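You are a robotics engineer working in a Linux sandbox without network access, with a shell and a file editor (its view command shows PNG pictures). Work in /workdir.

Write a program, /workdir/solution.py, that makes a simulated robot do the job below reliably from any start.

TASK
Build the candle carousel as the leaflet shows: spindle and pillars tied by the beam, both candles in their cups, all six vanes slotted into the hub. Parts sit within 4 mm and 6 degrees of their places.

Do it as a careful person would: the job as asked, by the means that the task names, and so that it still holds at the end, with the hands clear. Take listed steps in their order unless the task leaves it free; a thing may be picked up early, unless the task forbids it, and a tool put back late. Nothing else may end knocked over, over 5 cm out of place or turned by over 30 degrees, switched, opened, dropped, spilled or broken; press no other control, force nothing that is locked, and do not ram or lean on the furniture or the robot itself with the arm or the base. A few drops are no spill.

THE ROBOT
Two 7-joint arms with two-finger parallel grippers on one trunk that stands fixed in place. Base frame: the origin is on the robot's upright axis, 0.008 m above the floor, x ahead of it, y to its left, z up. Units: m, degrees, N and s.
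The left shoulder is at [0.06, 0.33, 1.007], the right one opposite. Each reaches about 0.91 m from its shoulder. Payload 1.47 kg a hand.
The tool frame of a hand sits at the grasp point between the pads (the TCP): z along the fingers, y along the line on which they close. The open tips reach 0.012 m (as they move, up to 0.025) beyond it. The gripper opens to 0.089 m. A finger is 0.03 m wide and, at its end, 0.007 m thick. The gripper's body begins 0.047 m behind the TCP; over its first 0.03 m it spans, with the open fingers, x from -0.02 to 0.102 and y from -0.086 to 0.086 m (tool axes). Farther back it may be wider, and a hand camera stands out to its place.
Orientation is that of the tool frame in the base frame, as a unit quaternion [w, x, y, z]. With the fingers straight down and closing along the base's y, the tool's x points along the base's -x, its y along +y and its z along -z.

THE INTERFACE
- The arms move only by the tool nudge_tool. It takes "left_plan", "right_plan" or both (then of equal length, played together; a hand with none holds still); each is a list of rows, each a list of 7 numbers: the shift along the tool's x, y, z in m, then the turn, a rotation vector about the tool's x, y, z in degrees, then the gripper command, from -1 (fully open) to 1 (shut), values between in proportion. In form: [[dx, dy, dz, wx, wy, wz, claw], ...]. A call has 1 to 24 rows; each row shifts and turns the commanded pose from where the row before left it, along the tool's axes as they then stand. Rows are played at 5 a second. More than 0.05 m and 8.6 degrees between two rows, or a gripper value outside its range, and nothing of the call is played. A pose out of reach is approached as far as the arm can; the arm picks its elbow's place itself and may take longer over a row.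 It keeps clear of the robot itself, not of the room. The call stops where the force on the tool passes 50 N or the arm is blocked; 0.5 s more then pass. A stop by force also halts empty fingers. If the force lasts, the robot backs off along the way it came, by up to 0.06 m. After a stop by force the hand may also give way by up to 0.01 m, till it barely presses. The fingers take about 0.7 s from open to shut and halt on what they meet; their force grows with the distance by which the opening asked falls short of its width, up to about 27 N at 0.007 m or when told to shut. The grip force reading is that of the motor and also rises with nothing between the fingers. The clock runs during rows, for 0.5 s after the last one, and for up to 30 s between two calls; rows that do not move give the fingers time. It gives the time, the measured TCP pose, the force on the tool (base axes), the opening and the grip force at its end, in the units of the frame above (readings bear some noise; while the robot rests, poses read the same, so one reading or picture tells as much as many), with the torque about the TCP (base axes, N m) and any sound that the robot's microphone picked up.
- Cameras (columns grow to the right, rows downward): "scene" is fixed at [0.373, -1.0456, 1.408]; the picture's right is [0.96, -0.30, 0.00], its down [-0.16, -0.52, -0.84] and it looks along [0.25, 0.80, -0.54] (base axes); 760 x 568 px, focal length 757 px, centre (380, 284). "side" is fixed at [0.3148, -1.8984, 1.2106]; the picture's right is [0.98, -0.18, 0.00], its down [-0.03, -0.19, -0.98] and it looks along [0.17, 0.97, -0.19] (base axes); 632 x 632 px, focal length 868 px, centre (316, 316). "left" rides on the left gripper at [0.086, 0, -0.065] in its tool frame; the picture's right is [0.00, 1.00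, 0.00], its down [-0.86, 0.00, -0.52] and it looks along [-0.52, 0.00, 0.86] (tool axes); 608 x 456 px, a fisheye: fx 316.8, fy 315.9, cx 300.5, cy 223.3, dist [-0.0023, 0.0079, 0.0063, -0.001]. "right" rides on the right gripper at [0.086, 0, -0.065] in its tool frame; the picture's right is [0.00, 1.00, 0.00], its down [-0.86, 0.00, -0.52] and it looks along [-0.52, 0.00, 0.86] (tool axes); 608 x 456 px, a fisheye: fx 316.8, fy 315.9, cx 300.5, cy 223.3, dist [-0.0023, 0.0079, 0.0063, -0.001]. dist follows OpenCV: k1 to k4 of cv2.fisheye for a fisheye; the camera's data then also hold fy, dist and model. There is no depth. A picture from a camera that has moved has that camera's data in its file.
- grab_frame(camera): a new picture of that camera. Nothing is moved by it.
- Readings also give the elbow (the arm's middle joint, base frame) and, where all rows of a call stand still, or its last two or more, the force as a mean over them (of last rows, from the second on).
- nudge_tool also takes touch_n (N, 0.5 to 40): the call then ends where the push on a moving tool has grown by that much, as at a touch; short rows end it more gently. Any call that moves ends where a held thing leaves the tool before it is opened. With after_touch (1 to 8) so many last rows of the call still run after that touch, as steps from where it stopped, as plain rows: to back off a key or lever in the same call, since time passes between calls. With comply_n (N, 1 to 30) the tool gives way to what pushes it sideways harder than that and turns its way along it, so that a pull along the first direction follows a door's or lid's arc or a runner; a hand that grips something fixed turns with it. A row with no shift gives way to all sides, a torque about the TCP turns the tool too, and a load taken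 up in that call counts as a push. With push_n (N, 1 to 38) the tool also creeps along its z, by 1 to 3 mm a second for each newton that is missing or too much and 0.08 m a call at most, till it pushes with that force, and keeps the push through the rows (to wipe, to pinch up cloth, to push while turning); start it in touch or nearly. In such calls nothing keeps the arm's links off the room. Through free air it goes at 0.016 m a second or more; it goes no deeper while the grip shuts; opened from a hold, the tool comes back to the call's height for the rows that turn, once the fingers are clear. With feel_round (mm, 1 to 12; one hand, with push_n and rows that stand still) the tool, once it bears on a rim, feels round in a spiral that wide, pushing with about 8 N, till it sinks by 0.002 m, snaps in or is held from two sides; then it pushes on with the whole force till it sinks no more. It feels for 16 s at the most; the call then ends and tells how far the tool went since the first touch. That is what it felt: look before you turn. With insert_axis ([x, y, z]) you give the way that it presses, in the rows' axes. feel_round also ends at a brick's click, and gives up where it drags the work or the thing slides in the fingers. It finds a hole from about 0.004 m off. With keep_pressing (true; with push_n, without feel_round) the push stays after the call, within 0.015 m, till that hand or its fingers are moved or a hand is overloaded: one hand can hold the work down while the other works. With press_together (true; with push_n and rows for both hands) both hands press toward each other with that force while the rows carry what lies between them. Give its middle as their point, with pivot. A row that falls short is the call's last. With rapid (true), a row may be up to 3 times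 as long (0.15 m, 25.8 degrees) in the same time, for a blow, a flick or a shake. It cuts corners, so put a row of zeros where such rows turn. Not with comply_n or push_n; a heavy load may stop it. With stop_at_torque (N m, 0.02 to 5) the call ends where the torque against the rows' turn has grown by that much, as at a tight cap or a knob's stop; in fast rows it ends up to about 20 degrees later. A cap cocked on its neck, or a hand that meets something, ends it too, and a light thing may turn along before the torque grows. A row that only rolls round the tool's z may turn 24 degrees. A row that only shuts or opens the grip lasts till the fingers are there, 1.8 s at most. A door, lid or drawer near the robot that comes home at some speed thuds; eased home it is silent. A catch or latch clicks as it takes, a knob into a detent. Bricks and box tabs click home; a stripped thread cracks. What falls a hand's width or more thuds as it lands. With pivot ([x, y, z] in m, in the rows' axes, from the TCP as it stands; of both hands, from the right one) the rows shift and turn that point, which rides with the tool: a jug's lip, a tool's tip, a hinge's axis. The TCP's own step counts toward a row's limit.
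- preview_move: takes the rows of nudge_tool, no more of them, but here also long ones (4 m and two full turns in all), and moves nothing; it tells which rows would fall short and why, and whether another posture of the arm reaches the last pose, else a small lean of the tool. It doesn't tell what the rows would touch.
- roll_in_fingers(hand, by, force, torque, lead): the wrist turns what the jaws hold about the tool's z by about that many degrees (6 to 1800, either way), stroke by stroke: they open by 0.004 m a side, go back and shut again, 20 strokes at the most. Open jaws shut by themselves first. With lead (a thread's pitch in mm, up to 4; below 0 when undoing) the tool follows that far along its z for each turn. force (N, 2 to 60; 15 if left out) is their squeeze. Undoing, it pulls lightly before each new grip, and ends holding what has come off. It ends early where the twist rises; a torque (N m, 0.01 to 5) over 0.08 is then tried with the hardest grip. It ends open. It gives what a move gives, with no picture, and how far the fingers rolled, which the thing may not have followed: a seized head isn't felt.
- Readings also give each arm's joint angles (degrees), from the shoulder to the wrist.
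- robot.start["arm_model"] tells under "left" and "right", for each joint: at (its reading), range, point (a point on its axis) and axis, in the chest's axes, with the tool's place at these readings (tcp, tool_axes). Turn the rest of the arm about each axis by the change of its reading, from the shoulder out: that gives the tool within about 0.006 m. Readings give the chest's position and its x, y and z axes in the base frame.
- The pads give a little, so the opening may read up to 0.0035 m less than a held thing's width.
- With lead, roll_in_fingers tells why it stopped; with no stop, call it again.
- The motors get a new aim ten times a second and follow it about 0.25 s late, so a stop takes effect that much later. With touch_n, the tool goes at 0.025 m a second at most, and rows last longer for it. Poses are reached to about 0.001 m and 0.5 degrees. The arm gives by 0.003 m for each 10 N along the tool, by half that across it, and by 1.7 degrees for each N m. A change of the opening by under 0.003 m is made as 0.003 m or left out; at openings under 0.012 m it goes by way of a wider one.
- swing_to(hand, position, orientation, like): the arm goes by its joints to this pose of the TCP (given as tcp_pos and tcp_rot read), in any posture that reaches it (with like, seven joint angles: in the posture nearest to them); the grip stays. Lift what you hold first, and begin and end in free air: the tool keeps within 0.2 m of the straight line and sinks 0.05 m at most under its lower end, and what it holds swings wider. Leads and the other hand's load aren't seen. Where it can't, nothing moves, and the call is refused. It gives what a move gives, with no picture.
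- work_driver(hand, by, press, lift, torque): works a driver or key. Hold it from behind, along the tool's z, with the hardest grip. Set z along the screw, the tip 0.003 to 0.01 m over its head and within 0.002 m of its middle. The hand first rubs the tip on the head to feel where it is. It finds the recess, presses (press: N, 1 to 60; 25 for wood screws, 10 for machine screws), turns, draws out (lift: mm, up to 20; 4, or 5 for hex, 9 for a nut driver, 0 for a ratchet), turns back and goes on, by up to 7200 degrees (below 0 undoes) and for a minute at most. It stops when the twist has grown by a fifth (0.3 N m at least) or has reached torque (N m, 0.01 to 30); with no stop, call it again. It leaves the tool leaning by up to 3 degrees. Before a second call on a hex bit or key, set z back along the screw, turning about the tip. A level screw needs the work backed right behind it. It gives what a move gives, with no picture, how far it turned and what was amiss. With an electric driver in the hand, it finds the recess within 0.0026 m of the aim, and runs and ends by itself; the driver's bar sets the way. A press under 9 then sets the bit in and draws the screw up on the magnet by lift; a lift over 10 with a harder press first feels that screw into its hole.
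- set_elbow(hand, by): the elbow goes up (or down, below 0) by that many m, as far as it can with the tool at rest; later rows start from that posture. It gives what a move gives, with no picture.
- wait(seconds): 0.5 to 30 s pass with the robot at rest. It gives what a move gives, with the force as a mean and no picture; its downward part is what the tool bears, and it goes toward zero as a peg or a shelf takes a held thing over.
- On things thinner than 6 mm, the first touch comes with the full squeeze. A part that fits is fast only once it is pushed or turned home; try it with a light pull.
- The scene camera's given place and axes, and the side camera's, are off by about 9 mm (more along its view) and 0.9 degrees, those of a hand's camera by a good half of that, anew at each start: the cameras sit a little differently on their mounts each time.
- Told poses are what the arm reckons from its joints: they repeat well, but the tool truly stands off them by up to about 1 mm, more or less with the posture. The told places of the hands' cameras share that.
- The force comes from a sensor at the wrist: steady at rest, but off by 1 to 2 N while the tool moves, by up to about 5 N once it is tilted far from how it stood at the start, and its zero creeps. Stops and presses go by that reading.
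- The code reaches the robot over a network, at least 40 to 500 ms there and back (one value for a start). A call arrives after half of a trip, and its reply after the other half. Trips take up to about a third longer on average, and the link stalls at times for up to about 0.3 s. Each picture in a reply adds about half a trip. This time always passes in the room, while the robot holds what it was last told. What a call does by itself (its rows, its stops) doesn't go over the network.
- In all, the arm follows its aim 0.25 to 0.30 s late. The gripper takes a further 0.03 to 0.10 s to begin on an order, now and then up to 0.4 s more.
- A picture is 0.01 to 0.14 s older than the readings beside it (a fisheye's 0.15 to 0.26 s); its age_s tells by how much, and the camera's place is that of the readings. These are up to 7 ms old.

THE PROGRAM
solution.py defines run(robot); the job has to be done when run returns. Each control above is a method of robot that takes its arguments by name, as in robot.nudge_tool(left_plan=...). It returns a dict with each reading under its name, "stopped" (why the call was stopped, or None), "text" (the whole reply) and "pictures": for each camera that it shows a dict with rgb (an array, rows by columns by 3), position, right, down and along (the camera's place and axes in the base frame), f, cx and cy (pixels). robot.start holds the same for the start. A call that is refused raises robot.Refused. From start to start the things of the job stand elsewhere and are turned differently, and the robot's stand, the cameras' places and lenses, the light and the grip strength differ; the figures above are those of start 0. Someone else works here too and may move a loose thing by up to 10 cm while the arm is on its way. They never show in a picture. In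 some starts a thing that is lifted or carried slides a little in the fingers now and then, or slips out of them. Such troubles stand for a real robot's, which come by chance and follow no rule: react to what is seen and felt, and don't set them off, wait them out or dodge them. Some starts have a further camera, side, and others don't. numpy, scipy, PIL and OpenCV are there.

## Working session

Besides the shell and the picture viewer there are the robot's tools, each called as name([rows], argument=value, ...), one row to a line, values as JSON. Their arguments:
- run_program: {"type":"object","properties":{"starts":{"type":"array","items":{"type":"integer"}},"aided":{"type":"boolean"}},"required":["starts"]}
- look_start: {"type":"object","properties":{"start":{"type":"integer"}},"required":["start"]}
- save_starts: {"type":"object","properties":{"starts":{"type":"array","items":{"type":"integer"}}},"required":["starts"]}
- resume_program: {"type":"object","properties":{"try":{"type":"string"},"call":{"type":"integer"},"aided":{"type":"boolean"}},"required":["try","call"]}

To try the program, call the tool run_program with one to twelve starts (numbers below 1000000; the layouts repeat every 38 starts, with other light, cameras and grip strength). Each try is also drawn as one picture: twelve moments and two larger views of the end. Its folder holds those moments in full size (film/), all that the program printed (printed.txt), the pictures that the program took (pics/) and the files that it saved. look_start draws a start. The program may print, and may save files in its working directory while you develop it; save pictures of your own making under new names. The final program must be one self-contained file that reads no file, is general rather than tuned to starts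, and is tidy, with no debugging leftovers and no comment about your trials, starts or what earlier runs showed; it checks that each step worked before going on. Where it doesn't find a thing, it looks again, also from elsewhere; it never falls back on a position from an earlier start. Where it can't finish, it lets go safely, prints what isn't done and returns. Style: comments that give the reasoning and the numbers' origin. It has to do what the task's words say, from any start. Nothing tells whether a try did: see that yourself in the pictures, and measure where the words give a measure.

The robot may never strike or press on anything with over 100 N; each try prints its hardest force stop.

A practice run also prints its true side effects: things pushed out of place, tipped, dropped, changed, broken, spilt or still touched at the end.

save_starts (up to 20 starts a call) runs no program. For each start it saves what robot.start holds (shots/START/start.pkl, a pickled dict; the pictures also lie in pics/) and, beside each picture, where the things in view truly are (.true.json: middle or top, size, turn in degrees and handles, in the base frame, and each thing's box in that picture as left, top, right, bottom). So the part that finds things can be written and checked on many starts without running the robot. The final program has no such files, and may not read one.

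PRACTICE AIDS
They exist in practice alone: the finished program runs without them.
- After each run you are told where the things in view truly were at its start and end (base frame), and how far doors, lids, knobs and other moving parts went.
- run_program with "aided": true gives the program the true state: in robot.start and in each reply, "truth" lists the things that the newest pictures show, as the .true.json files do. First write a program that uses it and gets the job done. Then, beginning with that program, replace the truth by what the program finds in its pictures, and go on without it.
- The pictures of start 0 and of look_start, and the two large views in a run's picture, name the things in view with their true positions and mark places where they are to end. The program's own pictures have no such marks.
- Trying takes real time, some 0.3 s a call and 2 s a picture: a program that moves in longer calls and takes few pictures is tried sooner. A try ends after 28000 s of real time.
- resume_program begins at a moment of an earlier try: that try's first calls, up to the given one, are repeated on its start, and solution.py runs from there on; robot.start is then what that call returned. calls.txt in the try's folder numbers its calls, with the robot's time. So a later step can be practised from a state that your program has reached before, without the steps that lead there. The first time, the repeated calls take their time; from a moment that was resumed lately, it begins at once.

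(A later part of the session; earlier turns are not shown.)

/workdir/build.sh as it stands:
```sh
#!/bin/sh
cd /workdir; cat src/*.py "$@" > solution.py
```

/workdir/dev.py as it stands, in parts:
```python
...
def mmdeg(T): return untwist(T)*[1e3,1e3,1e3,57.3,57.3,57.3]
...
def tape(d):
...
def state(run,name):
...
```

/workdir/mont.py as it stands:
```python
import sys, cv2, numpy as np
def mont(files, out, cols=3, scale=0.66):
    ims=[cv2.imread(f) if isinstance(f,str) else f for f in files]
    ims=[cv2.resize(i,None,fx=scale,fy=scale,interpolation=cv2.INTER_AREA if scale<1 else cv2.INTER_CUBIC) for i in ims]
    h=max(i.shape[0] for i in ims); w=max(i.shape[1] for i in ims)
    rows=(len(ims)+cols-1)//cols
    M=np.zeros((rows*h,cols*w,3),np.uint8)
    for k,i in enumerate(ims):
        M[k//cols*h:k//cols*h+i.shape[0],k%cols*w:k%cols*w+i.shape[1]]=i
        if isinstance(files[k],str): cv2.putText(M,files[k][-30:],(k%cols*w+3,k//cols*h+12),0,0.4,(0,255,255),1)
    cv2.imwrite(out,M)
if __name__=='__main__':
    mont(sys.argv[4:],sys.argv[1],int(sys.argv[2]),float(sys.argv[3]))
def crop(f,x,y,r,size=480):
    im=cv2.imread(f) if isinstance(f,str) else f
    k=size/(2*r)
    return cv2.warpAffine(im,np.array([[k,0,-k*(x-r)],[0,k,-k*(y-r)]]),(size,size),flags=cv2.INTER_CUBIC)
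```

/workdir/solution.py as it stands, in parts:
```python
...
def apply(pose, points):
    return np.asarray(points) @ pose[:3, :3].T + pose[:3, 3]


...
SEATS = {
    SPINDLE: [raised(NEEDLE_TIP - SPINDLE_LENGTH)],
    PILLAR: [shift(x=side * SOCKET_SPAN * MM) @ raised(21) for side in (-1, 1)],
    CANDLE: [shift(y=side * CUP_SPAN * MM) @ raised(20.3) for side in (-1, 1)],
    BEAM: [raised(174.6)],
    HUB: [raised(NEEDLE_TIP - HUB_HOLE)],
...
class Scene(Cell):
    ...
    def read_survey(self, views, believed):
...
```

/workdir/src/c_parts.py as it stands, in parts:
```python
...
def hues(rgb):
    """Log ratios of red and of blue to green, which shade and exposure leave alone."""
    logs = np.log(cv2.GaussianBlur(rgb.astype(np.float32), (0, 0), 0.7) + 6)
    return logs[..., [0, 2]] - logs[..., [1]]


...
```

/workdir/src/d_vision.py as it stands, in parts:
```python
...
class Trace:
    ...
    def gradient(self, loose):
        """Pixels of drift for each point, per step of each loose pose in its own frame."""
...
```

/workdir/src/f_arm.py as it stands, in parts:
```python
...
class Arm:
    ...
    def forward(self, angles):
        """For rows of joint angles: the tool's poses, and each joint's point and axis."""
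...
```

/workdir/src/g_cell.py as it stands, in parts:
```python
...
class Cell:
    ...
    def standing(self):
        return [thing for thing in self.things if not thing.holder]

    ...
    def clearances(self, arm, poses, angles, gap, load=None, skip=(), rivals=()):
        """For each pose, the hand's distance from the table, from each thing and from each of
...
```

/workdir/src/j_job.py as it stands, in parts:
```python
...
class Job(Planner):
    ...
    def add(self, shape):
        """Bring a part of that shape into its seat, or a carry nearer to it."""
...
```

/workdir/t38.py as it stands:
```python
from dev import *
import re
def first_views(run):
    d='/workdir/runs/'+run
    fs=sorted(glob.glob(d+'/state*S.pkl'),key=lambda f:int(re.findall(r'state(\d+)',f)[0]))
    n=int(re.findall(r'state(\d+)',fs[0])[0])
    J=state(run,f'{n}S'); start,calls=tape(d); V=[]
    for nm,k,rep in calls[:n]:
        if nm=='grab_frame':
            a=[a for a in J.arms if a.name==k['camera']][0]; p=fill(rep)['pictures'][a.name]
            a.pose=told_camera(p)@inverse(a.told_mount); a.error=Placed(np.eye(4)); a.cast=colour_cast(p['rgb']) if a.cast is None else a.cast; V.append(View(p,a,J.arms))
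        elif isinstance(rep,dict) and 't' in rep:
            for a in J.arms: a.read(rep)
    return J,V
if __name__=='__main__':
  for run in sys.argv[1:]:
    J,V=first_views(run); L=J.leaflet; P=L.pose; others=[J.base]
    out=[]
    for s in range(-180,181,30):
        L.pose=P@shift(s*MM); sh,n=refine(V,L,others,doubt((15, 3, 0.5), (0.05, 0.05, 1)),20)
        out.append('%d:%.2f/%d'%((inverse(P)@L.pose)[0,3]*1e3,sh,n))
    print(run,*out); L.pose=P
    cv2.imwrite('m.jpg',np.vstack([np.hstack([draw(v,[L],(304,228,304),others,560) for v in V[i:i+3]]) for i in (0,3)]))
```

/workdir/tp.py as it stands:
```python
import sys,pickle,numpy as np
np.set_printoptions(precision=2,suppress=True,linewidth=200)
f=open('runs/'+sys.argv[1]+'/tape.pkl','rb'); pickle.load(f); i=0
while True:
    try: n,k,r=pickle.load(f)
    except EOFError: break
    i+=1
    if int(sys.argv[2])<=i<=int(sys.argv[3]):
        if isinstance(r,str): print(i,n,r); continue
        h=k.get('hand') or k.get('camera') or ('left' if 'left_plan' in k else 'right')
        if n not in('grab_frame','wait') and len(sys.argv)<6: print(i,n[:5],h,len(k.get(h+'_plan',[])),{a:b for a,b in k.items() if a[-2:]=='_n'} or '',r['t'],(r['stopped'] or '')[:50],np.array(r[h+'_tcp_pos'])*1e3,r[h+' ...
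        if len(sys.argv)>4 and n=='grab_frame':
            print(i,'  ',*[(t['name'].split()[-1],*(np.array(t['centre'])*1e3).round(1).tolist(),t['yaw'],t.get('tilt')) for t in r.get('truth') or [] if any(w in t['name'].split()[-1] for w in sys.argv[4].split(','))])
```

```bash
cd /workdir && python tp.py 030_start108 647 668 | cut -c1-200; python - <<'E'
import pickle
from dev import *
s,c=tape('runs/030_start108'); print(c[656][2]['text'][:500]); print([r[:3] for r in c[656][1]['right_plan']])
J=state('030_start108','657M')
for a in J.arms:
    r=J.clearances(a,a.pose[None],a.angles[None],a.gap)[0]
    names=['table','ped']+[t.shape.name for t in J.standing()]
    print('   ',a.name,mmdeg(a.pose),a.gap,[(n,round(v*1e3,1)) for n,v in zip(names,r) if v<0.06]); print(a.forward(a.angles[None])[1][0]*1e3)
E
cat > t45.py <<'E'
from dev import *
R=[]
fs=glob.glob('shots/*/start.pkl')+glob.glob('runs/0[23]*/tape.pkl')
seen=set()
for f in fs:
    n=int(f.split('/')[1].split('start')[-1])
    if n in seen: continue
    seen.add(n); s=pickle.load(open(f,'rb'))
    for a in ('left','right'):
        rgb=s['pictures'][a]['rgb']; h=hues(rgb); g=rgb[...,1].astype(np.float32)
        fl=(h[...,0]>.2)&(h[...,0]<.75)&(h[...,1]<-.02)&(h[...,1]>-.4)
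        lap=cv2.Laplacian(g,-1); noise=np.median(np.abs(lap[fl]))/3
        g1,g2=(np.hypot(*np.gradient(cv2.GaussianBlur(g,(0,0),k))) for k in (.6,2))
        m=(g2>np.quantile(g2,.99))
        R.append((n,a=='right',*np.median(h[fl],0),noise,np.quantile(g1[m]/g2[m],.8),np.median(g[fl]),(rgb.max(2)>250).mean()))
R=np.array(R); print(len(R))
for i,nm in enumerate(['red','blue','noise','sharp','level','clip'],2):
    o=np.argsort(R[:,i]); print(nm,np.percentile(R[:,i],[2,16,50,84,98]),*['%d%s:%.2f'%(R[j,0],'LR'[int(R[j,1])],R[j,i]) for j in [*o[:4],*o[-4:]]])
E
python t45.py
```

```text
648 swing left 0  1239.7  [ 390.2  390.5 1147.2] [-0.5, -1.1, -0.4] 17.6 [-13, -42, 0, 129, 4, 73, -14] 
649 swing right 0  1241.7  [ 460.4 -566.2 1254.9] [0.7, 0.7, 0.3] 18.0 [-23, -35, -2, 128, -29, 36, 14] 
650 swing right 0  1243.5  [ 500.9 -586.2 1326.1] [1.1, 1.2, -0.2] 18.0 [-34, -28, -4, 126, -61, -3, 40] 
651 swing right 0  1244.7  [ 538.6 -588.5 1124.9] [0.4, 1.1, 0.3] 18.0 [-38, -13, -4, 136, -64, -17, 32] 
652 swing right 0  1246.0  [ 509.2 -537.1  945.1] [-0.3, 0.8, 0.6] 18.0 [-34, 2, -13, 143, -77, -31, 33] 
653 swing right 0  1247.4  [ 436.  -443.3  827.7] [-0.8, 0.8, 0.1] 18.0 [-42, 17, -9, 151, -86, -44, 30] 
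654 swing right 0  1248.7  [ 359.3 -335.7  806.4] [-1.4, 1.1, -0.5] 18.0 [-51, 32, -4, 158, -96, -58, 28] 
657 nudge right 15 {'touch_n': 4} 1253.7 stopped in row 14 (right hand): the force on the t [ 387.8 -306.2  779.2] [-1.1, 1.1, 0.2] 18.0 [-47, 38, 2, 158, -82, -56, 20] 
658 nudge right 6  1255.7  [ 356.2 -339.4  809.3] [-1.2, 1.3, -0.6] 18.0 [-51, 31, -5, 159, -97, -58, 29] 
659 swing right 0  1257.8  [ 395.7 -387.5  848.4] [-1.0, 0.9, -0.2] 18.0 [-47, 13, -6, 156, -97, -49, 41] 
660 swing right 0  1259.4  [ 482.8 -527.1  896.9] [0.1, 0.6, 0.3] 18.0 [-40, -1, -3, 148, -75, -18, 31] 
661 swing right 0  1261.0  [ 494.5 -591.3 1007.9] [0.9, 0.7, -0.2] 18.0 [-30, -15, -3, 143, -47, 12, 14] 
662 swing right 0  1262.5  [ 456.1 -542.3 1090.5] [0.5, 0.4, 0.2] 18.0 [-21, -28, -2, 136, -21, 43, 0] 
663 swing right 0  1264.1  [ 390.  -389.5 1147.6] [-0.2, 0.4, -0.1] 18.0 [-13, -42, 0, 129, 4, 73, -13] 
664 nudge left 1  1265.7  [ 390.4  390.2 1147.1] [-0.3, -1.0, -0.5] 88.7 [-12, -42, 0, 129, 4, 73, -14] 
665 swing left 0  1267.9  [ 400.2  500.1 1096.8] [-0.3, -0.9, -0.3] 88.7 [-42, -28, 1, 127, 25, 74, -76] 
668 swing left 0  1271.6  [ 533.7  456.5 1085.9] [-0.7, -1.1, -0.7] 88.7 [-15, -14, 0, 120, 0, 53, -19] 
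t: 1253.7
left_tcp_pos: [0.3905, 0.3902, 1.1471]
left_tcp_rot: [-0.001, 0.985, -0.001, 0.173]
left_ft_force: [-0.5, -1.0, -0.2]
left_torque: [0.17, -0.06, 0.06]
left_finger_gap: 0.0176
left_grasp_force: 0.1
left_joint angles: [-12.5, -41.8, -0.5, 129.1, 4.1, 73.4, -13.5]
left_elbow: [-0.093, 0.2969, 1.2599]
right_tcp_pos: [0.3878, -0.3062, 0.7792]
right_tcp_rot: [-0.331, 0.877, 0.053, 0.344]
right_ft_force: [-1.1, 1.1, 0.2]
right_torque: [-0.1, -0.16, -0.24]
right_finger_gap: 0.018
right_grasp_f
[[-0.0, -0.0, 0.004], [-0.0, -0.0001, 0.004], [-0.0001, -0.0, 0.004], [-0.0, -0.0001, 0.004], [-0.0, -0.0, 0.0041], [-0.0, -0.0, 0.0044], [-0.0, -0.0, 0.0044], [-0.0, -0.0, 0.0044], [-0.0, -0.0, 0.0045], [-0.0, -0.0, 0.0044], [-0.0, -0.0, 0.0044], [-0.0, -0.0, 0.0045], [-0.0, -0.0, 0.0013], [-0.0, -0.0, 0.0013], [-0.0, -0.0, 0.0014]]
    left [ 390.5   390.2  1147.1  -177.19    0.18  -31.12] 17.6 []
[[  60.07  330.09 1007.1 ]
 [  60.07  330.09 1007.1 ]
 [-130.92  287.74 1225.2 ]
 [ -92.86  296.74 1260.29]
 [ 236.8   372.61 1354.38]
 [ 236.8   372.61 1354.38]
 [ 339.3   390.33 1288.35]]
    right [ 387.8  -306.2   779.2  -131.38   -7.94  -51.53] 18.0 [('table', np.float64(3.0)), ('ped', np.float64(50.8)), ('vane', np.float64(1.3))]
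[[  59.93 -329.91 1007.1 ]
 [  59.93 -329.91 1007.1 ]
 [ 183.39 -464.24 1236.42]
 [ 212.64 -493.06 1203.76]
 [ 201.69 -469.27  853.62]
 [ 201.69 -469.27  853.62]
 [ 302.45 -398.71  860.85]]
184
red [0.32 0.34 0.37 0.39 0.42] 23L:0.29 100L:0.30 11L:0.31 4L:0.32 110L:0.43 1010L:0.43 26R:0.43 109R:0.52
blue [-0.28 -0.25 -0.22 -0.2  -0.17] 90L:-0.33 1008L:-0.30 3R:-0.29 1010L:-0.28 1003R:-0.17 0R:-0.17 100L:-0.16 23L:-0.15
noise [0.67 0.67 1.   1.67 2.  ] 1009R:0.67 1019R:0.67 23R:0.67 23L:0.67 11L:2.00 89R:2.00 79R:2.00 1005R:2.33
sharp [1.77 1.9  2.12 2.31 2.45] 106R:1.72 97L:1.74 29R:1.76 1013L:1.77 102R:2.45 1005R:2.45 1018L:2.46 5L:2.50
level [ 65.    73.28  84.    95.   106.68] 13L:59.00 1017L:60.00 25L:64.00 30L:65.00 8R:108.00 83R:113.00 87L:119.00 21R:124.00
clip [0.   0.   0.   0.   0.02] 3L:0.00 3R:0.00 1009R:0.00 23L:0.00 109R:0.04 1015R:0.04 30R:0.05 21R:0.27
```

```bash
cd /workdir && cat > t46.py <<'E'
from t38 import *
for run in sys.argv[1:]:
    J,V=first_views(run); J.base=J.leaflet=None; J.things=[]
    for a in J.arms: a.mount.pose=a.told_mount
    J.read_survey(V[:6],{s:0 for s in SEATS})
    print(run,[a.cast for a in J.arms],[(t.shape.name[:2], *(apply(t.place, t.shape.middle) * 1e3).round().astype(int).tolist()) for t in J.things])
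E
python t46.py 030_start109; ./build.sh tap.py && python -m py_compile solution.py; df -h /workdir | tail -1
```

```text
030_start109 [array([ 0.05, -0.04]), array([ 0.16, -0.07])] [('ba', 685, -72, 762), ('le', 971, -223, 875), ('bl', 720, 199, 753), ('ra', 758, -373, 754), ('sp', 686, 395, 830), ('pi', 721, 214, 834), ('pi', 716, 169, 834), ('be', 494, 276, 748), ('hu', 513, -191, 753), ('ca', 712, 124, 782), ('ca', 707, 79, 783), ('va', 545, -378, 749), ('va', 689, -265, 760), ('va', 599, -493, 749), ('va', 700, -356, 760), ('va', 695, -310, 760), ('va', 705, -401, 760)]
/dev/vda        252G   12G   70G  15% /
```

run_program(starts=[109,112,113,114,115,116,117,118,119,120,121,122])

```text
start 109: the program ran to its end; ended at 2470 s after 1519 calls; force stops 0; side effects: none; picture: runs/032_start109/film.png
truly, at the start (base frame, m): carousel base middle [0.685, -0.072, 0.76], turned -96.0 degrees; carousel spindle middle [0.686, 0.395, 0.829], turned 60.0 degrees; carousel pillar middle [0.72, 0.214, 0.834], turned -6.0 degrees; carousel candle middle [0.711, 0.124, 0.782], turned -6.0 degrees; carousel pillar middle [0.716, 0.169, 0.834], turned -6.0 degrees; carousel candle middle [0.707, 0.08, 0.782], turned -6.0 degrees; carousel beam middle [0.493, 0.276, 0.747], turned 108.0 degrees; carousel hub middle [0.513, -0.192, 0.752], turned 115.0 degrees; carousel vane middle [0.688, -0.265, 0.759], turned -173.0 degrees; carousel vane middle [0.693, -0.311, 0.759], turned -173.0 degrees; carousel vane middle [0.699, -0.356, 0.759], turned -173.0 degrees; carousel vane middle [0.704, -0.402, 0.759], turned -173.0 degrees; carousel vane middle [0.545, -0.38, 0.748], turned -93.0 degrees; carousel vane middle [0.599, -0.492, 0.748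], turned 86.0 degrees
truly, at the end (base frame, m): carousel base middle [0.685, -0.07, 0.76], turned -96.0 degrees; carousel spindle middle [0.68, -0.073, 0.861], turned -118.0 degrees; carousel pillar middle [0.687, -0.011, 0.848], turned 48.0 degrees; carousel candle middle [0.614, -0.063, 0.797], turned -10.0 degrees; carousel pillar middle [0.678, -0.138, 0.845], turned -52.0 degrees; carousel candle middle [0.756, -0.077, 0.797], turned 80.0 degrees; carousel beam middle [0.52, 0.261, 0.747], turned 60.0 degrees; carousel hub middle [0.513, -0.192, 0.752], turned 115.0 degrees; carousel vane middle [0.688, -0.265, 0.759], turned -173.0 degrees; carousel vane middle [0.693, -0.311, 0.759], turned -173.0 degrees; carousel vane middle [0.699, -0.356, 0.759], turned -173.0 degrees; carousel vane middle [0.704, -0.402, 0.759], turned -173.0 degrees; carousel vane middle [0.545, -0.38, 0.748], turned -93.0 degrees; carousel vane middle [0.599, -0.492, 0.748], turned 86.0 degrees
candle 2 of 2: the pillar is not where it was
beam 1 of 1: the pillar is not where it was
beam 1 of 1: the pillar is not where it was
beam 1 of 1: the pillar is not where it was
beam 1 of 1: the pillar is not where it was
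beam 1 of 1: the pillar is not where it was
beam 1 of 1: the beam has slid so that the fingers are in its way
beam 1 of 1: the pillar is not where it was
beam 1 of 1: the beam did not go onto the needle
Not done: beam 1 of 1, hub 1 of 1, vane 1 of 6, vane 2 of 6, vane 3 of 6, vane 4 of 6, vane 5 of 6, vane 6 of 6.

start 112: the program ran to its end; ended at 1378 s after 696 calls; force stops 0; side effects: none; picture: runs/032_start112/film.png
truly, at the start (base frame, m): carousel base middle [0.665, 0.011, 0.753], turned -164.0 degrees; carousel spindle middle [0.593, 0.515, 0.834], turned 19.0 degrees; carousel pillar middle [0.766, 0.358, 0.827], turned -10.0 degrees; carousel candle middle [0.751, 0.269, 0.775], turned -10.0 degrees; carousel pillar middle [0.759, 0.314, 0.827], turned -10.0 degrees; carousel candle middle [0.743, 0.225, 0.775], turned -10.0 degrees; carousel beam middle [0.482, 0.266, 0.74], turned -120.0 degrees; carousel hub middle [0.488, -0.171, 0.745], turned 165.0 degrees; carousel vane middle [0.72, -0.156, 0.752], turned -177.0 degrees; carousel vane middle [0.598, -0.197, 0.741], turned -108.0 degrees; carousel vane middle [0.724, -0.248, 0.752], turned -177.0 degrees; carousel vane middle [0.726, -0.294, 0.752], turned -177.0 degrees; carousel vane middle [0.728, -0.34, 0.752], turned -177.0 degrees; carousel vane middle [0.545, -0.326, 0.741], turned -97.0 degrees; carousel parts block middle [0.764, 0.343, 0.745], turned -100.0 degrees
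truly, at the end (base frame, m): carousel base middle [0.666, 0.011, 0.753], turned -164.0 degrees; carousel spindle middle [0.666, 0.011, 0.854], turned -31.0 degrees; carousel pillar middle [0.6, -0.008, 0.838], turned -40.0 degrees; carousel candle middle [0.647, 0.079, 0.79], turned -40.0 degrees; carousel pillar middle [0.731, 0.029, 0.838], turned -174.0 degrees; carousel candle middle [0.685, -0.057, 0.79], turned -54.0 degrees; carousel beam middle [0.666, 0.011, 0.914], turned -164.0 degrees; carousel hub middle [0.666, 0.011, 0.949], turned 75.0 degrees; carousel vane middle [0.726, 0.027, 0.952], turned 15.0 degrees; carousel vane middle [0.621, 0.055, 0.952], turned 135.0 degrees; carousel vane middle [0.649, -0.05, 0.952], turned -105.0 degrees; carousel vane middle [0.682, 0.072, 0.952], turned 75.0 degrees; carousel vane middle [0.71, -0.034, 0.952], turned -45.0 degrees; carousel vane middle [0.605, -0.005, 0.952], turned -165.0 degrees
The carousel is built.

start 113: the program ran to its end; ended at 1294 s after 734 calls; force stops 0; side effects: none; picture: runs/032_start113/film.png
truly, at the start (base frame, m): carousel base middle [0.551, 0.011, 0.754], turned -84.0 degrees; carousel spindle middle [0.811, 0.304, 0.835], turned -139.0 degrees; carousel pillar middle [0.602, 0.289, 0.828], turned -1.0 degrees; carousel candle middle [0.6, 0.199, 0.776], turned -1.0 degrees; carousel pillar middle [0.601, 0.244, 0.828], turned -1.0 degrees; carousel candle middle [0.599, 0.154, 0.776], turned -1.0 degrees; carousel beam middle [0.496, 0.221, 0.742], turned -83.0 degrees; carousel hub middle [0.402, -0.182, 0.746], turned -71.0 degrees; carousel vane middle [0.709, -0.156, 0.742], turned 92.0 degrees; carousel vane middle [0.507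, -0.155, 0.742], turned 167.0 degrees; carousel vane middle [0.583, -0.275, 0.753], turned -179.0 degrees; carousel vane middle [0.584, -0.321, 0.753], turned -179.0 degrees; carousel vane middle [0.585, -0.367, 0.753], turned -179.0 degrees; carousel vane middle [0.453, -0.397, 0.742], turned 137.0 degrees; vane rail middle [0.641, -0.297, 0.748], turned -179.0 degrees; candle carousel leaflet middle [0.891, -0.299, 0.868], turned -99.0 degrees
truly, at the end (base frame, m): carousel base middle [0.551, 0.011, 0.754], turned -84.0 degrees; carousel spindle middle [0.551, 0.01, 0.855], turned 179.0 degrees; carousel pillar middle [0.545, 0.078, 0.839], turned -25.0 degrees; carousel candle middle [0.622, 0.017, 0.791], turned 49.0 degrees; carousel pillar middle [0.558, -0.057, 0.839], turned -10.0 degrees; carousel candle middle [0.481, 0.004, 0.791], turned -11.0 degrees; carousel beam middle [0.551, 0.011, 0.916], turned -84.0 degrees; carousel hub middle [0.551, 0.011, 0.95], turned -86.0 degrees; carousel vane middle [0.555, -0.052, 0.953], turned -86.0 degrees; carousel vane middle [0.494, 0.038, 0.953], turned 154.0 degrees; carousel vane middle [0.499, -0.025, 0.953], turned -146.0 degrees; carousel vane middle [0.608, -0.016, 0.953], turned -26.0 degrees; carousel vane middle [0.546, 0.073, 0.953], turned 94.0 degrees; carousel vane middle [0.603, 0.046, 0.953], turned 34.0 degrees
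vane 6 of 6: the vane slipped out of the right hand
The carousel is built.

start 114: the program ran to its end; ended at 1198 s after 680 calls; force stops 0; side effects: none; picture: runs/032_start114/film.png
truly, at the start (base frame, m): carousel base middle [0.583, -0.128, 0.763], turned 5.0 degrees; carousel spindle middle [0.857, 0.291, 0.844], turned 112.0 degrees; carousel pillar middle [0.688, 0.247, 0.837], turned -2.0 degrees; carousel candle middle [0.685, 0.157, 0.785], turned -2.0 degrees; carousel pillar middle [0.686, 0.202, 0.837], turned -2.0 degrees; carousel candle middle [0.684, 0.112, 0.785], turned -2.0 degrees; carousel beam middle [0.551, 0.228, 0.75], turned 13.0 degrees; carousel hub middle [0.487, -0.302, 0.755], turned 137.0 degrees; carousel vane middle [0.653, -0.303, 0.762], turned 175.0 degrees; carousel vane middle [0.649, -0.349, 0.762], turned 175.0 degrees; carousel vane middle [0.645, -0.395, 0.762], turned 175.0 degrees; carousel vane middle [0.641, -0.441, 0.762], turned 175.0 degrees; carousel vane middle [0.637, -0.486, 0.762], turned 175.0 degrees; carousel vane middle [0.548, -0.473, 0.751], turned 98.0 degrees; vane rail middle [0.7, -0.423, 0.757], turned 175.0 degrees
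truly, at the end (base frame, m): carousel base middle [0.583, -0.128, 0.763], turned 4.0 degrees; carousel spindle middle [0.583, -0.127, 0.864], turned 63.0 degrees; carousel pillar middle [0.651, -0.122, 0.848], turned 18.0 degrees; carousel candle middle [0.577, -0.057, 0.8], turned -27.0 degrees; carousel pillar middle [0.515, -0.133, 0.848], turned -27.0 degrees; carousel candle middle [0.588, -0.199, 0.8], turned -13.0 degrees; carousel beam middle [0.583, -0.127, 0.924], turned 4.0 degrees; carousel hub middle [0.584, -0.126, 0.959], turned 64.0 degrees; carousel vane middle [0.646, -0.122, 0.962], turned 4.0 degrees; carousel vane middle [0.611, -0.07, 0.961], turned 64.0 degrees; carousel vane middle [0.619, -0.178, 0.962], turned -56.0 degrees; carousel vane middle [0.521, -0.13, 0.962], turned -176.0 degrees; carousel vane middle [0.549, -0.074, 0.961], turned 124.0 degrees; carousel vane middle [0.556, -0.183, 0.962], turned -116.0 degrees
The carousel is built.

start 115: the program ran to its end; ended at 1414 s after 708 calls; force stops 0; side effects: none; picture: runs/032_start115/film.png
truly, at the start (base frame, m): carousel base middle [0.661, -0.007, 0.756], turned -97.0 degrees; carousel spindle middle [0.564, 0.476, 0.837], turned 120.0 degrees; carousel pillar middle [0.762, 0.313, 0.83], turned -26.0 degrees; carousel candle middle [0.722, 0.232, 0.778], turned -26.0 degrees; carousel pillar middle [0.742, 0.273, 0.83], turned -26.0 degrees; carousel candle middle [0.702, 0.192, 0.778], turned -26.0 degrees; carousel beam middle [0.555, 0.215, 0.743], turned -111.0 degrees; carousel hub middle [0.485, -0.136, 0.748], turned -126.0 degrees; carousel vane middle [0.608, -0.181, 0.755], turned 173.0 degrees; carousel vane middle [0.603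, -0.227, 0.755], turned 173.0 degrees; carousel vane middle [0.597, -0.272, 0.755], turned 173.0 degrees; carousel vane middle [0.592, -0.318, 0.755], turned 173.0 degrees; carousel vane middle [0.586, -0.364, 0.755], turned 173.0 degrees; carousel vane middle [0.431, -0.448, 0.744], turned 32.0 degrees; carousel parts block middle [0.755, 0.3, 0.748], turned -116.0 degrees; vane rail middle [0.651, -0.302, 0.75], turned 173.0 degrees
truly, at the end (base frame, m): carousel base middle [0.661, -0.007, 0.756], turned -97.0 degrees; carousel spindle middle [0.661, -0.007, 0.857], turned 62.0 degrees; carousel pillar middle [0.653, -0.075, 0.841], turned 3.0 degrees; carousel candle middle [0.591, 0.001, 0.793], turned -33.0 degrees; carousel pillar middle [0.669, 0.06, 0.841], turned -123.0 degrees; carousel candle middle [0.732, -0.016, 0.793], turned 43.0 degrees; carousel beam middle [0.662, -0.008, 0.917], turned -97.0 degrees; carousel hub middle [0.661, -0.007, 0.952], turned 81.0 degrees; carousel vane middle [0.72, 0.016, 0.955], turned 21.0 degrees; carousel vane middle [0.71, -0.046, 0.955], turned -39.0 degrees; carousel vane middle [0.612, 0.032, 0.955], turned 141.0 degrees; carousel vane middle [0.602, -0.03, 0.955], turned -159.0 degrees; carousel vane middle [0.671, 0.055, 0.955], turned 81.0 degrees; carousel vane middle [0.651, -0.069, 0.955], turned -99.0 degrees
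The carousel is built.

start 116: the program ran to its end; ended at 1167 s after 627 calls; force stops 0; side effects: none; picture: runs/032_start116/film.png
truly, at the start (base frame, m): carousel base middle [0.631, 0.048, 0.752], turned -2.0 degrees; carousel spindle middle [0.587, 0.525, 0.833], turned -73.0 degrees; carousel pillar middle [0.702, 0.339, 0.826], turned 9.0 degrees; carousel candle middle [0.716, 0.25, 0.774], turned 9.0 degrees; carousel pillar middle [0.709, 0.294, 0.826], turned 9.0 degrees; carousel candle middle [0.723, 0.205, 0.774], turned 9.0 degrees; carousel beam middle [0.562, 0.27, 0.74], turned -21.0 degrees; carousel hub middle [0.509, -0.127, 0.744], turned 28.0 degrees; carousel vane middle [0.679, -0.131, 0.751], turned 179.0 degrees; carousel vane middle [0.678, -0.177, 0.751], turned 179.0 degrees; carousel vane middle [0.678, -0.223, 0.751], turned 179.0 degrees; carousel vane middle [0.817, -0.287, 0.74], turned -82.0 degrees; carousel vane middle [0.677, -0.315, 0.751], turned 179.0 degrees; carousel vane middle [0.555, -0.418, 0.74], turned -49.0 degrees; carousel parts block middle [0.705, 0.324, 0.745], turned -81.0 degrees; vane rail middle [0.734, -0.246, 0.746], turned 179.0 degrees
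truly, at the end (base frame, m): carousel base middle [0.631, 0.048, 0.752], turned -2.0 degrees; carousel spindle middle [0.631, 0.048, 0.853], turned -119.0 degrees; carousel pillar middle [0.699, 0.046, 0.837], turned 11.0 degrees; carousel candle middle [0.633, 0.119, 0.789], turned -35.0 degrees; carousel pillar middle [0.563, 0.05, 0.837], turned -21.0 degrees; carousel candle middle [0.629, -0.022, 0.789], turned 6.0 degrees; carousel beam middle [0.631, 0.048, 0.914], turned -2.0 degrees; carousel hub middle [0.63, 0.049, 0.948], turned -120.0 degrees; carousel vane middle [0.599, 0.104, 0.951], turned 120.0 degrees; carousel vane middle [0.662, -0.005, 0.952], turned -60.0 degrees; carousel vane middle [0.567, 0.049, 0.951], turned 180.0 degrees; carousel vane middle [0.693, 0.049, 0.951], turned 0.0 degrees; carousel vane middle [0.662, 0.104, 0.951], turned 60.0 degrees; carousel vane middle [0.599, -0.005, 0.952], turned -120.0 degrees
The carousel is built.

start 117: the program ran to its end; ended at 1295 s after 650 calls; force stops 0; side effects: none; picture: runs/032_start117/film.png
truly, at the start (base frame, m): carousel base middle [0.565, 0.042, 0.766], turned -83.0 degrees; carousel spindle middle [0.704, 0.468, 0.847], turned 15.0 degrees; carousel pillar middle [0.555, 0.336, 0.84], turned -5.0 degrees; carousel candle middle [0.546, 0.246, 0.788], turned -5.0 degrees; carousel pillar middle [0.55, 0.291, 0.84], turned -5.0 degrees; carousel candle middle [0.542, 0.201, 0.788], turned -5.0 degrees; carousel beam middle [0.41, 0.287, 0.753], turned 77.0 degrees; carousel hub middle [0.409, -0.138, 0.758], turned 57.0 degrees; carousel vane middle [0.526, -0.16, 0.765], turned 168.0 degrees; carousel vane middle [0.65, -0.234, 0.754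], turned -101.0 degrees; carousel vane middle [0.507, -0.25, 0.765], turned 168.0 degrees; carousel vane middle [0.498, -0.295, 0.765], turned 168.0 degrees; carousel vane middle [0.489, -0.34, 0.765], turned 168.0 degrees; carousel vane middle [0.479, -0.385, 0.765], turned 168.0 degrees; vane rail middle [0.558, -0.284, 0.76], turned 168.0 degrees; carousel parts block middle [0.553, 0.321, 0.758], turned -95.0 degrees
truly, at the end (base frame, m): carousel base middle [0.565, 0.042, 0.766], turned -83.0 degrees; carousel spindle middle [0.565, 0.042, 0.867], turned -20.0 degrees; carousel pillar middle [0.556, 0.11, 0.851], turned 61.0 degrees; carousel candle middle [0.636, 0.051, 0.803], turned -133.0 degrees; carousel pillar middle [0.573, -0.026, 0.851], turned -29.0 degrees; carousel candle middle [0.494, 0.033, 0.803], turned 2.0 degrees; carousel beam middle [0.565, 0.042, 0.927], turned -83.0 degrees; carousel hub middle [0.564, 0.042, 0.962], turned 37.0 degrees; carousel vane middle [0.506, 0.066, 0.965], turned 157.0 degrees; carousel vane middle [0.614, 0.08, 0.965], turned 37.0 degrees; carousel vane middle [0.557, 0.104, 0.965], turned 97.0 degrees; carousel vane middle [0.622, 0.017, 0.965], turned -23.0 degrees; carousel vane middle [0.514, 0.004, 0.965], turned -143.0 degrees; carousel vane middle [0.572, -0.021, 0.965], turned -83.0 degrees; carousel parts block middle [0.553, 0.321, 0.758], turned -95.0 degrees; vane rail middle [0.562, -0.282, 0.76], turned 168.0 degrees
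The carousel is built.

start 118: the program ran to its end; ended at 1514 s after 774 calls; force stops 0; side effects: none; picture: runs/032_start118/film.png
truly, at the start (base frame, m): carousel base middle [0.442, -0.099, 0.75], turned -111.0 degrees; carousel spindle middle [0.709, 0.332, 0.831], turned 34.0 degrees; carousel pillar middle [0.68, 0.096, 0.824], turned 2.0 degrees; carousel candle middle [0.683, 0.007, 0.772], turned 2.0 degrees; carousel pillar middle [0.681, 0.052, 0.824], turned 2.0 degrees; carousel candle middle [0.684, -0.038, 0.772], turned 2.0 degrees; carousel beam middle [0.459, 0.104, 0.738], turned 21.0 degrees; carousel hub middle [0.346, -0.303, 0.742], turned 101.0 degrees; carousel vane middle [0.507, -0.304, 0.749], turned 176.0 degrees; carousel vane middle [0.505, -0.35, 0.749], turned 177.0 degrees; carousel vane middle [0.502, -0.396, 0.749], turned 176.0 degrees; carousel vane middle [0.499, -0.442, 0.749], turned 176.0 degrees; carousel vane middle [0.328, -0.474, 0.738], turned 156.0 degrees; carousel vane middle [0.425, -0.589, 0.738], turned -114.0 degrees; vane rail middle [0.557, -0.422, 0.744], turned 176.0 degrees; candle carousel leaflet middle [0.768, -0.406, 0.864], turned -106.0 degrees
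truly, at the end (base frame, m): carousel base middle [0.443, -0.1, 0.75], turned -111.0 degrees; carousel spindle middle [0.443, -0.1, 0.851], turned -15.0 degrees; carousel pillar middle [0.467, -0.036, 0.835], turned -35.0 degrees; carousel candle middle [0.376, -0.074, 0.787], turned -34.0 degrees; carousel pillar middle [0.418, -0.163, 0.835], turned 71.0 degrees; carousel candle middle [0.509, -0.125, 0.787], turned 116.0 degrees; carousel beam middle [0.443, -0.099, 0.912], turned 69.0 degrees; carousel hub middle [0.442, -0.1, 0.946], turned -52.0 degrees; carousel vane middle [0.38, -0.108, 0.949], turned -172.0 degrees; carousel vane middle [0.404, -0.05, 0.949], turned 128.0 degrees; carousel vane middle [0.466, -0.042, 0.949], turned 68.0 degrees; carousel vane middle [0.481, -0.15, 0.949], turned -52.0 degrees; carousel vane middle [0.505, -0.092, 0.949], turned 8.0 degrees; carousel vane middle [0.418, -0.158, 0.949], turned -112.0 degrees; vane rail middle [0.558, -0.423, 0.744], turned 176.0 degrees
pillar 1 of 2: the pillar did not go onto the socket
The carousel is built.

start 119: the program ran to its end; ended at 1423 s after 718 calls; force stops 0; side effects: none; picture: runs/032_start119/film.png
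truly, at the start (base frame, m): carousel base middle [0.779, 0.126, 0.767], turned 178.0 degrees; carousel spindle middle [0.673, 0.667, 0.848], turned -54.0 degrees; carousel pillar middle [0.689, 0.42, 0.841], turned 0.0 degrees; carousel candle middle [0.689, 0.33, 0.789], turned 0.0 degrees; carousel pillar middle [0.689, 0.375, 0.841], turned 0.0 degrees; carousel candle middle [0.689, 0.285, 0.789], turned 0.0 degrees; carousel beam middle [0.528, 0.484, 0.755], turned -157.0 degrees; carousel hub middle [0.478, -0.036, 0.759], turned 76.0 degrees; carousel vane middle [0.609, 0.16, 0.755], turned -71.0 degrees; carousel vane middle [0.69, -0.13, 0.766], turned -174.0 degrees; carousel vane middle [0.695, -0.176, 0.766], turned -174.0 degrees; carousel vane middle [0.7, -0.221, 0.766], turned -174.0 degrees; carousel vane middle [0.705, -0.267, 0.766], turned -174.0 degrees; carousel vane middle [0.56, -0.225, 0.755], turned 108.0 degrees; carousel parts block middle [0.689, 0.405, 0.76], turned -90.0 degrees; vane rail middle [0.754, -0.192, 0.761], turned -174.0 degrees
truly, at the end (base frame, m): carousel base middle [0.779, 0.126, 0.767], turned 178.0 degrees; carousel spindle middle [0.779, 0.126, 0.868], turned -119.0 degrees; carousel pillar middle [0.711, 0.128, 0.852], turned -31.0 degrees; carousel candle middle [0.781, 0.197, 0.804], turned 88.0 degrees; carousel pillar middle [0.847, 0.124, 0.852], turned -76.0 degrees; carousel candle middle [0.777, 0.055, 0.804], turned 13.0 degrees; carousel beam middle [0.779, 0.126, 0.929], turned 179.0 degrees; carousel hub middle [0.778, 0.125, 0.963], turned 58.0 degrees; carousel vane middle [0.748, 0.18, 0.967], turned 118.0 degrees; carousel vane middle [0.841, 0.122, 0.967], turned -2.0 degrees;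 carousel vane middle [0.807, 0.069, 0.966], turned -62.0 degrees; carousel vane middle [0.715, 0.127, 0.966], turned 178.0 degrees; carousel vane middle [0.812, 0.178, 0.967], turned 58.0 degrees; carousel vane middle [0.744, 0.072, 0.966], turned -122.0 degrees
The carousel is built.

start 120: the program ran to its end; ended at 1479 s after 690 calls; force stops 0; side effects: none; picture: runs/032_start120/film.png
truly, at the start (base frame, m): carousel base middle [0.412, 0.004, 0.753], turned 157.0 degrees; carousel spindle middle [0.767, 0.309, 0.834], turned 38.0 degrees; carousel pillar middle [0.714, 0.186, 0.827], turned -10.0 degrees; carousel candle middle [0.699, 0.098, 0.775], turned -10.0 degrees; carousel pillar middle [0.707, 0.142, 0.827], turned -10.0 degrees; carousel candle middle [0.691, 0.053, 0.775], turned -10.0 degrees; carousel beam middle [0.531, 0.26, 0.74], turned 44.0 degrees; carousel hub middle [0.36, -0.305, 0.745], turned -31.0 degrees; carousel vane middle [0.613, -0.227, 0.752], turned 156.0 degrees; carousel vane middle [0.594, -0.269, 0.752], turned 156.0 degrees; carousel vane middle [0.576, -0.311, 0.752], turned 156.0 degrees; carousel vane middle [0.557, -0.353, 0.752], turned 156.0 degrees; carousel vane middle [0.539, -0.395, 0.752], turned 156.0 degrees; carousel vane middle [0.411, -0.545, 0.74], turned 64.0 degrees; vane rail middle [0.619, -0.355, 0.747], turned 156.0 degrees; candle carousel leaflet middle [0.817, -0.444, 0.866], turned -102.0 degrees
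truly, at the end (base frame, m): carousel base middle [0.412, 0.004, 0.753], turned 157.0 degrees; carousel spindle middle [0.412, 0.004, 0.854], turned 5.0 degrees; carousel pillar middle [0.35, 0.03, 0.838], turned -107.0 degrees; carousel candle middle [0.44, 0.069, 0.79], turned 102.0 degrees; carousel pillar middle [0.475, -0.023, 0.838], turned 56.0 degrees; carousel candle middle [0.385, -0.062, 0.79], turned -152.0 degrees; carousel beam middle [0.413, 0.003, 0.914], turned -23.0 degrees; carousel hub middle [0.412, 0.004, 0.949], turned 96.0 degrees; carousel vane middle [0.462, 0.042, 0.952], turned 36.0 degrees; carousel vane middle [0.354, 0.029, 0.952], turned 156.0 degrees; carousel vane middle [0.405, 0.067, 0.952], turned 96.0 degrees; carousel vane middle [0.361, -0.033, 0.952], turned -144.0 degrees; carousel vane middle [0.47, -0.021, 0.952], turned -24.0 degrees; carousel vane middle [0.419, -0.058, 0.952], turned -84.0 degrees
The carousel is built.

start 121: the program ran to its end; ended at 1280 s after 680 calls; force stops 0; side effects: none; picture: runs/032_start121/film.png
truly, at the start (base frame, m): carousel base middle [0.561, 0.059, 0.754], turned -95.0 degrees; carousel spindle middle [0.609, 0.498, 0.835], turned -116.0 degrees; carousel pillar middle [0.685, 0.388, 0.828], turned 14.0 degrees; carousel candle middle [0.707, 0.3, 0.776], turned 14.0 degrees; carousel pillar middle [0.696, 0.344, 0.828], turned 14.0 degrees; carousel candle middle [0.718, 0.257, 0.776], turned 14.0 degrees; carousel beam middle [0.522, 0.312, 0.741], turned 131.0 degrees; carousel hub middle [0.348, -0.077, 0.746], turned 60.0 degrees; carousel vane middle [0.494, -0.08, 0.741], turned -4.0 degrees; carousel vane middle [0.55, -0.168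, 0.753], turned 171.0 degrees; carousel vane middle [0.542, -0.213, 0.753], turned 171.0 degrees; carousel vane middle [0.535, -0.259, 0.753], turned 171.0 degrees; carousel vane middle [0.528, -0.304, 0.753], turned 171.0 degrees; carousel vane middle [0.439, -0.439, 0.741], turned -128.0 degrees; vane rail middle [0.595, -0.245, 0.748], turned 171.0 degrees; candle carousel leaflet middle [0.787, -0.299, 0.867], turned -97.0 degrees
truly, at the end (base frame, m): carousel base middle [0.561, 0.059, 0.754], turned -95.0 degrees; carousel spindle middle [0.561, 0.058, 0.855], turned -165.0 degrees; carousel pillar middle [0.554, -0.009, 0.839], turned -6.0 degrees; carousel candle middle [0.49, 0.066, 0.791], turned -6.0 degrees; carousel pillar middle [0.567, 0.127, 0.839], turned -96.0 degrees; carousel candle middle [0.632, 0.053, 0.791], turned 114.0 degrees; carousel beam middle [0.561, 0.058, 0.915], turned -95.0 degrees; carousel hub middle [0.56, 0.058, 0.95], turned -35.0 degrees; carousel vane middle [0.509, 0.094, 0.953], turned 144.0 degrees; carousel vane middle [0.554, -0.005, 0.952], turned -95.0 degrees; carousel vane middle [0.618, 0.084, 0.953], turned 25.0 degrees; carousel vane middle [0.503, 0.032, 0.952], turned -156.0 degrees; carousel vane middle [0.611, 0.021, 0.953], turned -35.0 degrees; carousel vane middle [0.566, 0.12, 0.953], turned 85.0 degrees
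beam 1 of 1: the beam is not where it was
The carousel is built.

start 122: the program ran to its end; ended at 1278 s after 665 calls; force stops 0; side effects: none; picture: runs/032_start122/film.png
truly, at the start (base frame, m): carousel base middle [0.552, 0.048, 0.752], turned -160.0 degrees; carousel spindle middle [0.723, 0.435, 0.821], turned -34.0 degrees; carousel pillar middle [0.629, 0.363, 0.826], turned -7.0 degrees; carousel candle middle [0.618, 0.274, 0.774], turned -7.0 degrees; carousel pillar middle [0.624, 0.318, 0.826], turned -7.0 degrees; carousel candle middle [0.613, 0.229, 0.774], turned -7.0 degrees; carousel beam middle [0.398, 0.307, 0.74], turned -86.0 degrees; carousel hub middle [0.487, -0.225, 0.744], turned -167.0 degrees; carousel vane middle [0.576, -0.122, 0.751], turned -173.0 degrees; carousel vane middle [0.582, -0.167, 0.751], turned -173.0 degrees; carousel vane middle [0.587, -0.213, 0.751], turned -173.0 degrees; carousel vane middle [0.593, -0.259, 0.751], turned -173.0 degrees; carousel vane middle [0.479, -0.321, 0.74], turned -31.0 degrees; carousel vane middle [0.506, -0.456, 0.74], turned -154.0 degrees; vane rail middle [0.647, -0.229, 0.746], turned -173.0 degrees; candle carousel leaflet middle [0.848, -0.155, 0.866], turned -79.0 degrees
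truly, at the end (base frame, m): carousel base middle [0.553, 0.048, 0.752], turned -160.0 degrees; carousel spindle middle [0.553, 0.048, 0.853], turned -52.0 degrees; carousel pillar middle [0.617, 0.071, 0.837], turned -39.0 degrees; carousel candle middle [0.529, 0.115, 0.789], turned -52.0 degrees; carousel pillar middle [0.488, 0.025, 0.837], turned -53.0 degrees; carousel candle middle [0.577, -0.018, 0.789], turned -106.0 degrees; carousel beam middle [0.553, 0.048, 0.914], turned -160.0 degrees; carousel hub middle [0.552, 0.048, 0.948], turned 140.0 degrees; carousel vane middle [0.504, 0.089, 0.951], turned 140.0 degrees; carousel vane middle [0.6, 0.008, 0.952], turned -40.0 degrees; carousel vane middle [0.563, 0.11, 0.951], turned 80.0 degrees; carousel vane middle [0.493, 0.027, 0.951], turned -160.0 degrees; carousel vane middle [0.611, 0.07, 0.951], turned 20.0 degrees; carousel vane middle [0.541, -0.014, 0.951], turned -100.0 degrees
The carousel is built.
```

```bash
cd /workdir && grep -v " cand \|seat?\|errors\|vantage" runs/032_start109/log.txt | awk '/MISHAP/{n++} n<2' | grep "PLAN\|PLACED\|MISHAP\|STOP\|shares\|SURVEY\|peck\|watch" | cut -c1-170 | tail -62 | head -50
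```

```text
[133 276s] watch [-240.56   64.46   21.79] [  41.   40.    0.  128.    3.  -53. -130.]
[139 286s] watch [-70.71 122.47 141.42] [ 30.  38.  -4. 121. -33. -38.  54.]
[145 301s]   shares ba 0.80/493 sp 0.86/258 pi 0.90/160 pi 0.92/158
[147 306s] peck pillar [0. 0.] left 1.0 of 13 [-0.19 -0.  ]
[150 307s]   shares ba 0.88/310 sp 0.92/140 pi 0.93/94 pi 0.91/71
[155 312s]   shares ba 0.87/346 sp 0.89/165 pi 0.89/92 pi 0.87/99
[155 312s] PLACED pillar [-68.46  -0.29  21.17] [ 0.02 -0.55  0.17 -0.2  -0.24 -0.  ]
[155 312s] PLAN candle right 1.46 30 [ 36.  54.  -1.  71. -31.  34.  58.] True [ 12.  59.  -1.  57.  34.  59. -89.]
[172 354s] watch [  0.   239.08  73.09] [11. 58. -1. 55. 46. 66. 82.]
[176 361s] watch [-108.25   62.5   216.51] [ 34.  25.  -0. 107. -53.  14.  99.]
[183 370s]   shares ba 0.82/385 sp 0.87/220 pi 0.89/95 pi 0.85/168 ca 0.94/76
[185 376s] peck candle [0. 0.] left 0.7 of 13.5 [ 0.11 -0.19]
[188 377s]   shares ba 0.85/203 sp 0.89/165 pi 0.93/95 pi 0.88/111 ca 0.80/12
[188 377s] watch [ -0.   239.08  73.09] [11. 58. -1. 55. 47. 66. 81.]
[193 388s] watch [-153.09   88.39  176.78] [ 17.  35.  -6. 116. -50. -34.  -8.]
[200 401s]   shares ba 0.82/368 sp 0.90/139 pi 0.85/24 pi 0.88/186 ca 0.81/39
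[205 406s]   shares ba 0.86/328 sp 0.97/144 pi 0.87/43 pi 0.85/168 ca 0.91/51
[205 406s] PLACED candle [  0.19 -71.06  20.48] [ 0.19 -0.06  0.18  0.35 -0.17  0.  ]
[205 406s] PLAN candle left 0.04 60 [ 19.  47.   1. 116.   6. -43.  -3.] True [ 35.  44.  -0. 118.  -1. -42.   1.]
[218 431s] watch [  86.6 -150.   100. ] [ -5.  43.  -0.  90.  56.  83. -54.]
[222 438s] watch [-153.09  -88.39  176.78] [ -3.  18.  -2. 152. -51. -49. -29.]
[231 456s]   shares ba 0.83/285 sp 0.89/206 pi 0.04/231 pi 0.35/82 ca 0.86/19 ca 0.91/82
[231 456s] MISHAP candle 2 of 2 the pillar is not where it was
[266 505s] SURVEY 6 [('ba', 686, -70, 762), ('ca', 384, 390, 1124), ('pi+', 688, -3, 844), ('sp+', 681, -69, 861), ('ca+', 756, -78, 798), ('le', 971, -223, 875), ('bl', 
[272 535s] PLAN pillar right 1.44 75 [52. 53. -0. 68.  1. 74.  4.] True [ 12.  44.  -0. 127. -13. -66.   3.]
[289 571s] watch [-215.68  124.52   21.79] [  25.   42.   -2.  124.  -35.  -53. -119.]
[295 580s] watch [-215.46  124.7    21.93] [  25.   42.   -2.  124.  -35.  -52. -119.]
[299 587s]   shares ba 0.62/387 pi 0.45/143 sp 0.88/249 ca 0.81/18 pi 0.84/212
[302 592s] peck pillar [0. 0.] left 11.5 of 13 [0.42 0.28]
[305 598s] peck pillar [-0.19  0.13] left 0.5 of 13 [0.53 0.12]
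[308 599s]   shares ba 0.57/210 pi 0.61/113 sp 0.92/170 ca 0.83/21 pi 0.87/122
[313 605s]   shares ba 0.65/271 pi 0.67/121 sp 0.89/192 ca 0.93/42 pi 0.83/155
[313 605s] PLACED pillar [-67.83   0.16  21.31] [-0.06  0.23  0.31  0.34  0.24 -0.  ]
[313 605s] PLAN candle left 0.09 60 [-10.  38.  -0. 144. -10. -63.  -0.] True [ 44.  46.   3. 113.  35. -43. -16.]
[327 632s] watch [   0.   -239.08   73.09] [  0.  28.   0. 104.  51.  60.  59.]
[331 640s] watch [-187.5  -108.25  125.  ] [ -8.  26.  -1. 145. -58. -57. -75.]
[340 656s]   shares ba 0.80/361 pi 0.34/133 sp 0.73/225 ca 0.95/58 pi 0.86/218 ca 0.88/74
[342 660s] peck candle [0. 0.] left 12.9 of 13.5 [ 0.2  -0.09]
[345 665s] peck candle [-0.19  0.13] left 1.0 of 13.5 [-0.12 -0.46]
[348 666s]   shares ba 0.85/191 pi 0.68/138 sp 0.74/164 ca 0.86/18 pi 0.86/155 ca 0.75/17
[353 672s]   shares ba 0.81/240 ca 0.93/81 pi 0.56/171 sp 0.77/175 ca 0.83/15 pi 0.85/161
[353 672s] PLACED candle [ 0.03 70.73 20.68] [ 0.26  0.1   0.38  0.1  -0.21  0.  ]
[353 672s] PLAN beam right 0.83 20 [ 50.  64.  -1.  54.  22.  53. -70.] True [ 17.  37.  -0.  73.  21.  64. -75.]
[369 705s] watch [-140.88  140.88   17.43] [ 41.  33.   0. 135.   9. -73.  86.]
[377 720s] watch [-112.71 -112.71   13.94] [ 62.  59.   0.  72. -89.  98.  85.]
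[385 732s]   shares ba 0.79/354 ca 0.95/110 pi 0.45/191 sp 0.90/260 ca 0.88/117 pi 0.89/196 be 0.94/111
[387 738s] peck beam [0. 0.] left -3.5 of 12 [-0.03 -0.06]
[390 739s]   shares ba 0.80/240 ca 0.93/66 pi 0.65/97 sp 0.86/135 ca 0.94/83 pi 0.81/99 be 0.83/114
[394 744s]   shares ba 0.78/230 ca 0.88/66 pi 0.71/93 sp 0.87/135 ca 0.94/83 pi 0.87/97 be 0.92/83
[396 749s] peck beam [-0.19  0.13] left -3.9 of 12 [ 0.23 -0.21]
```

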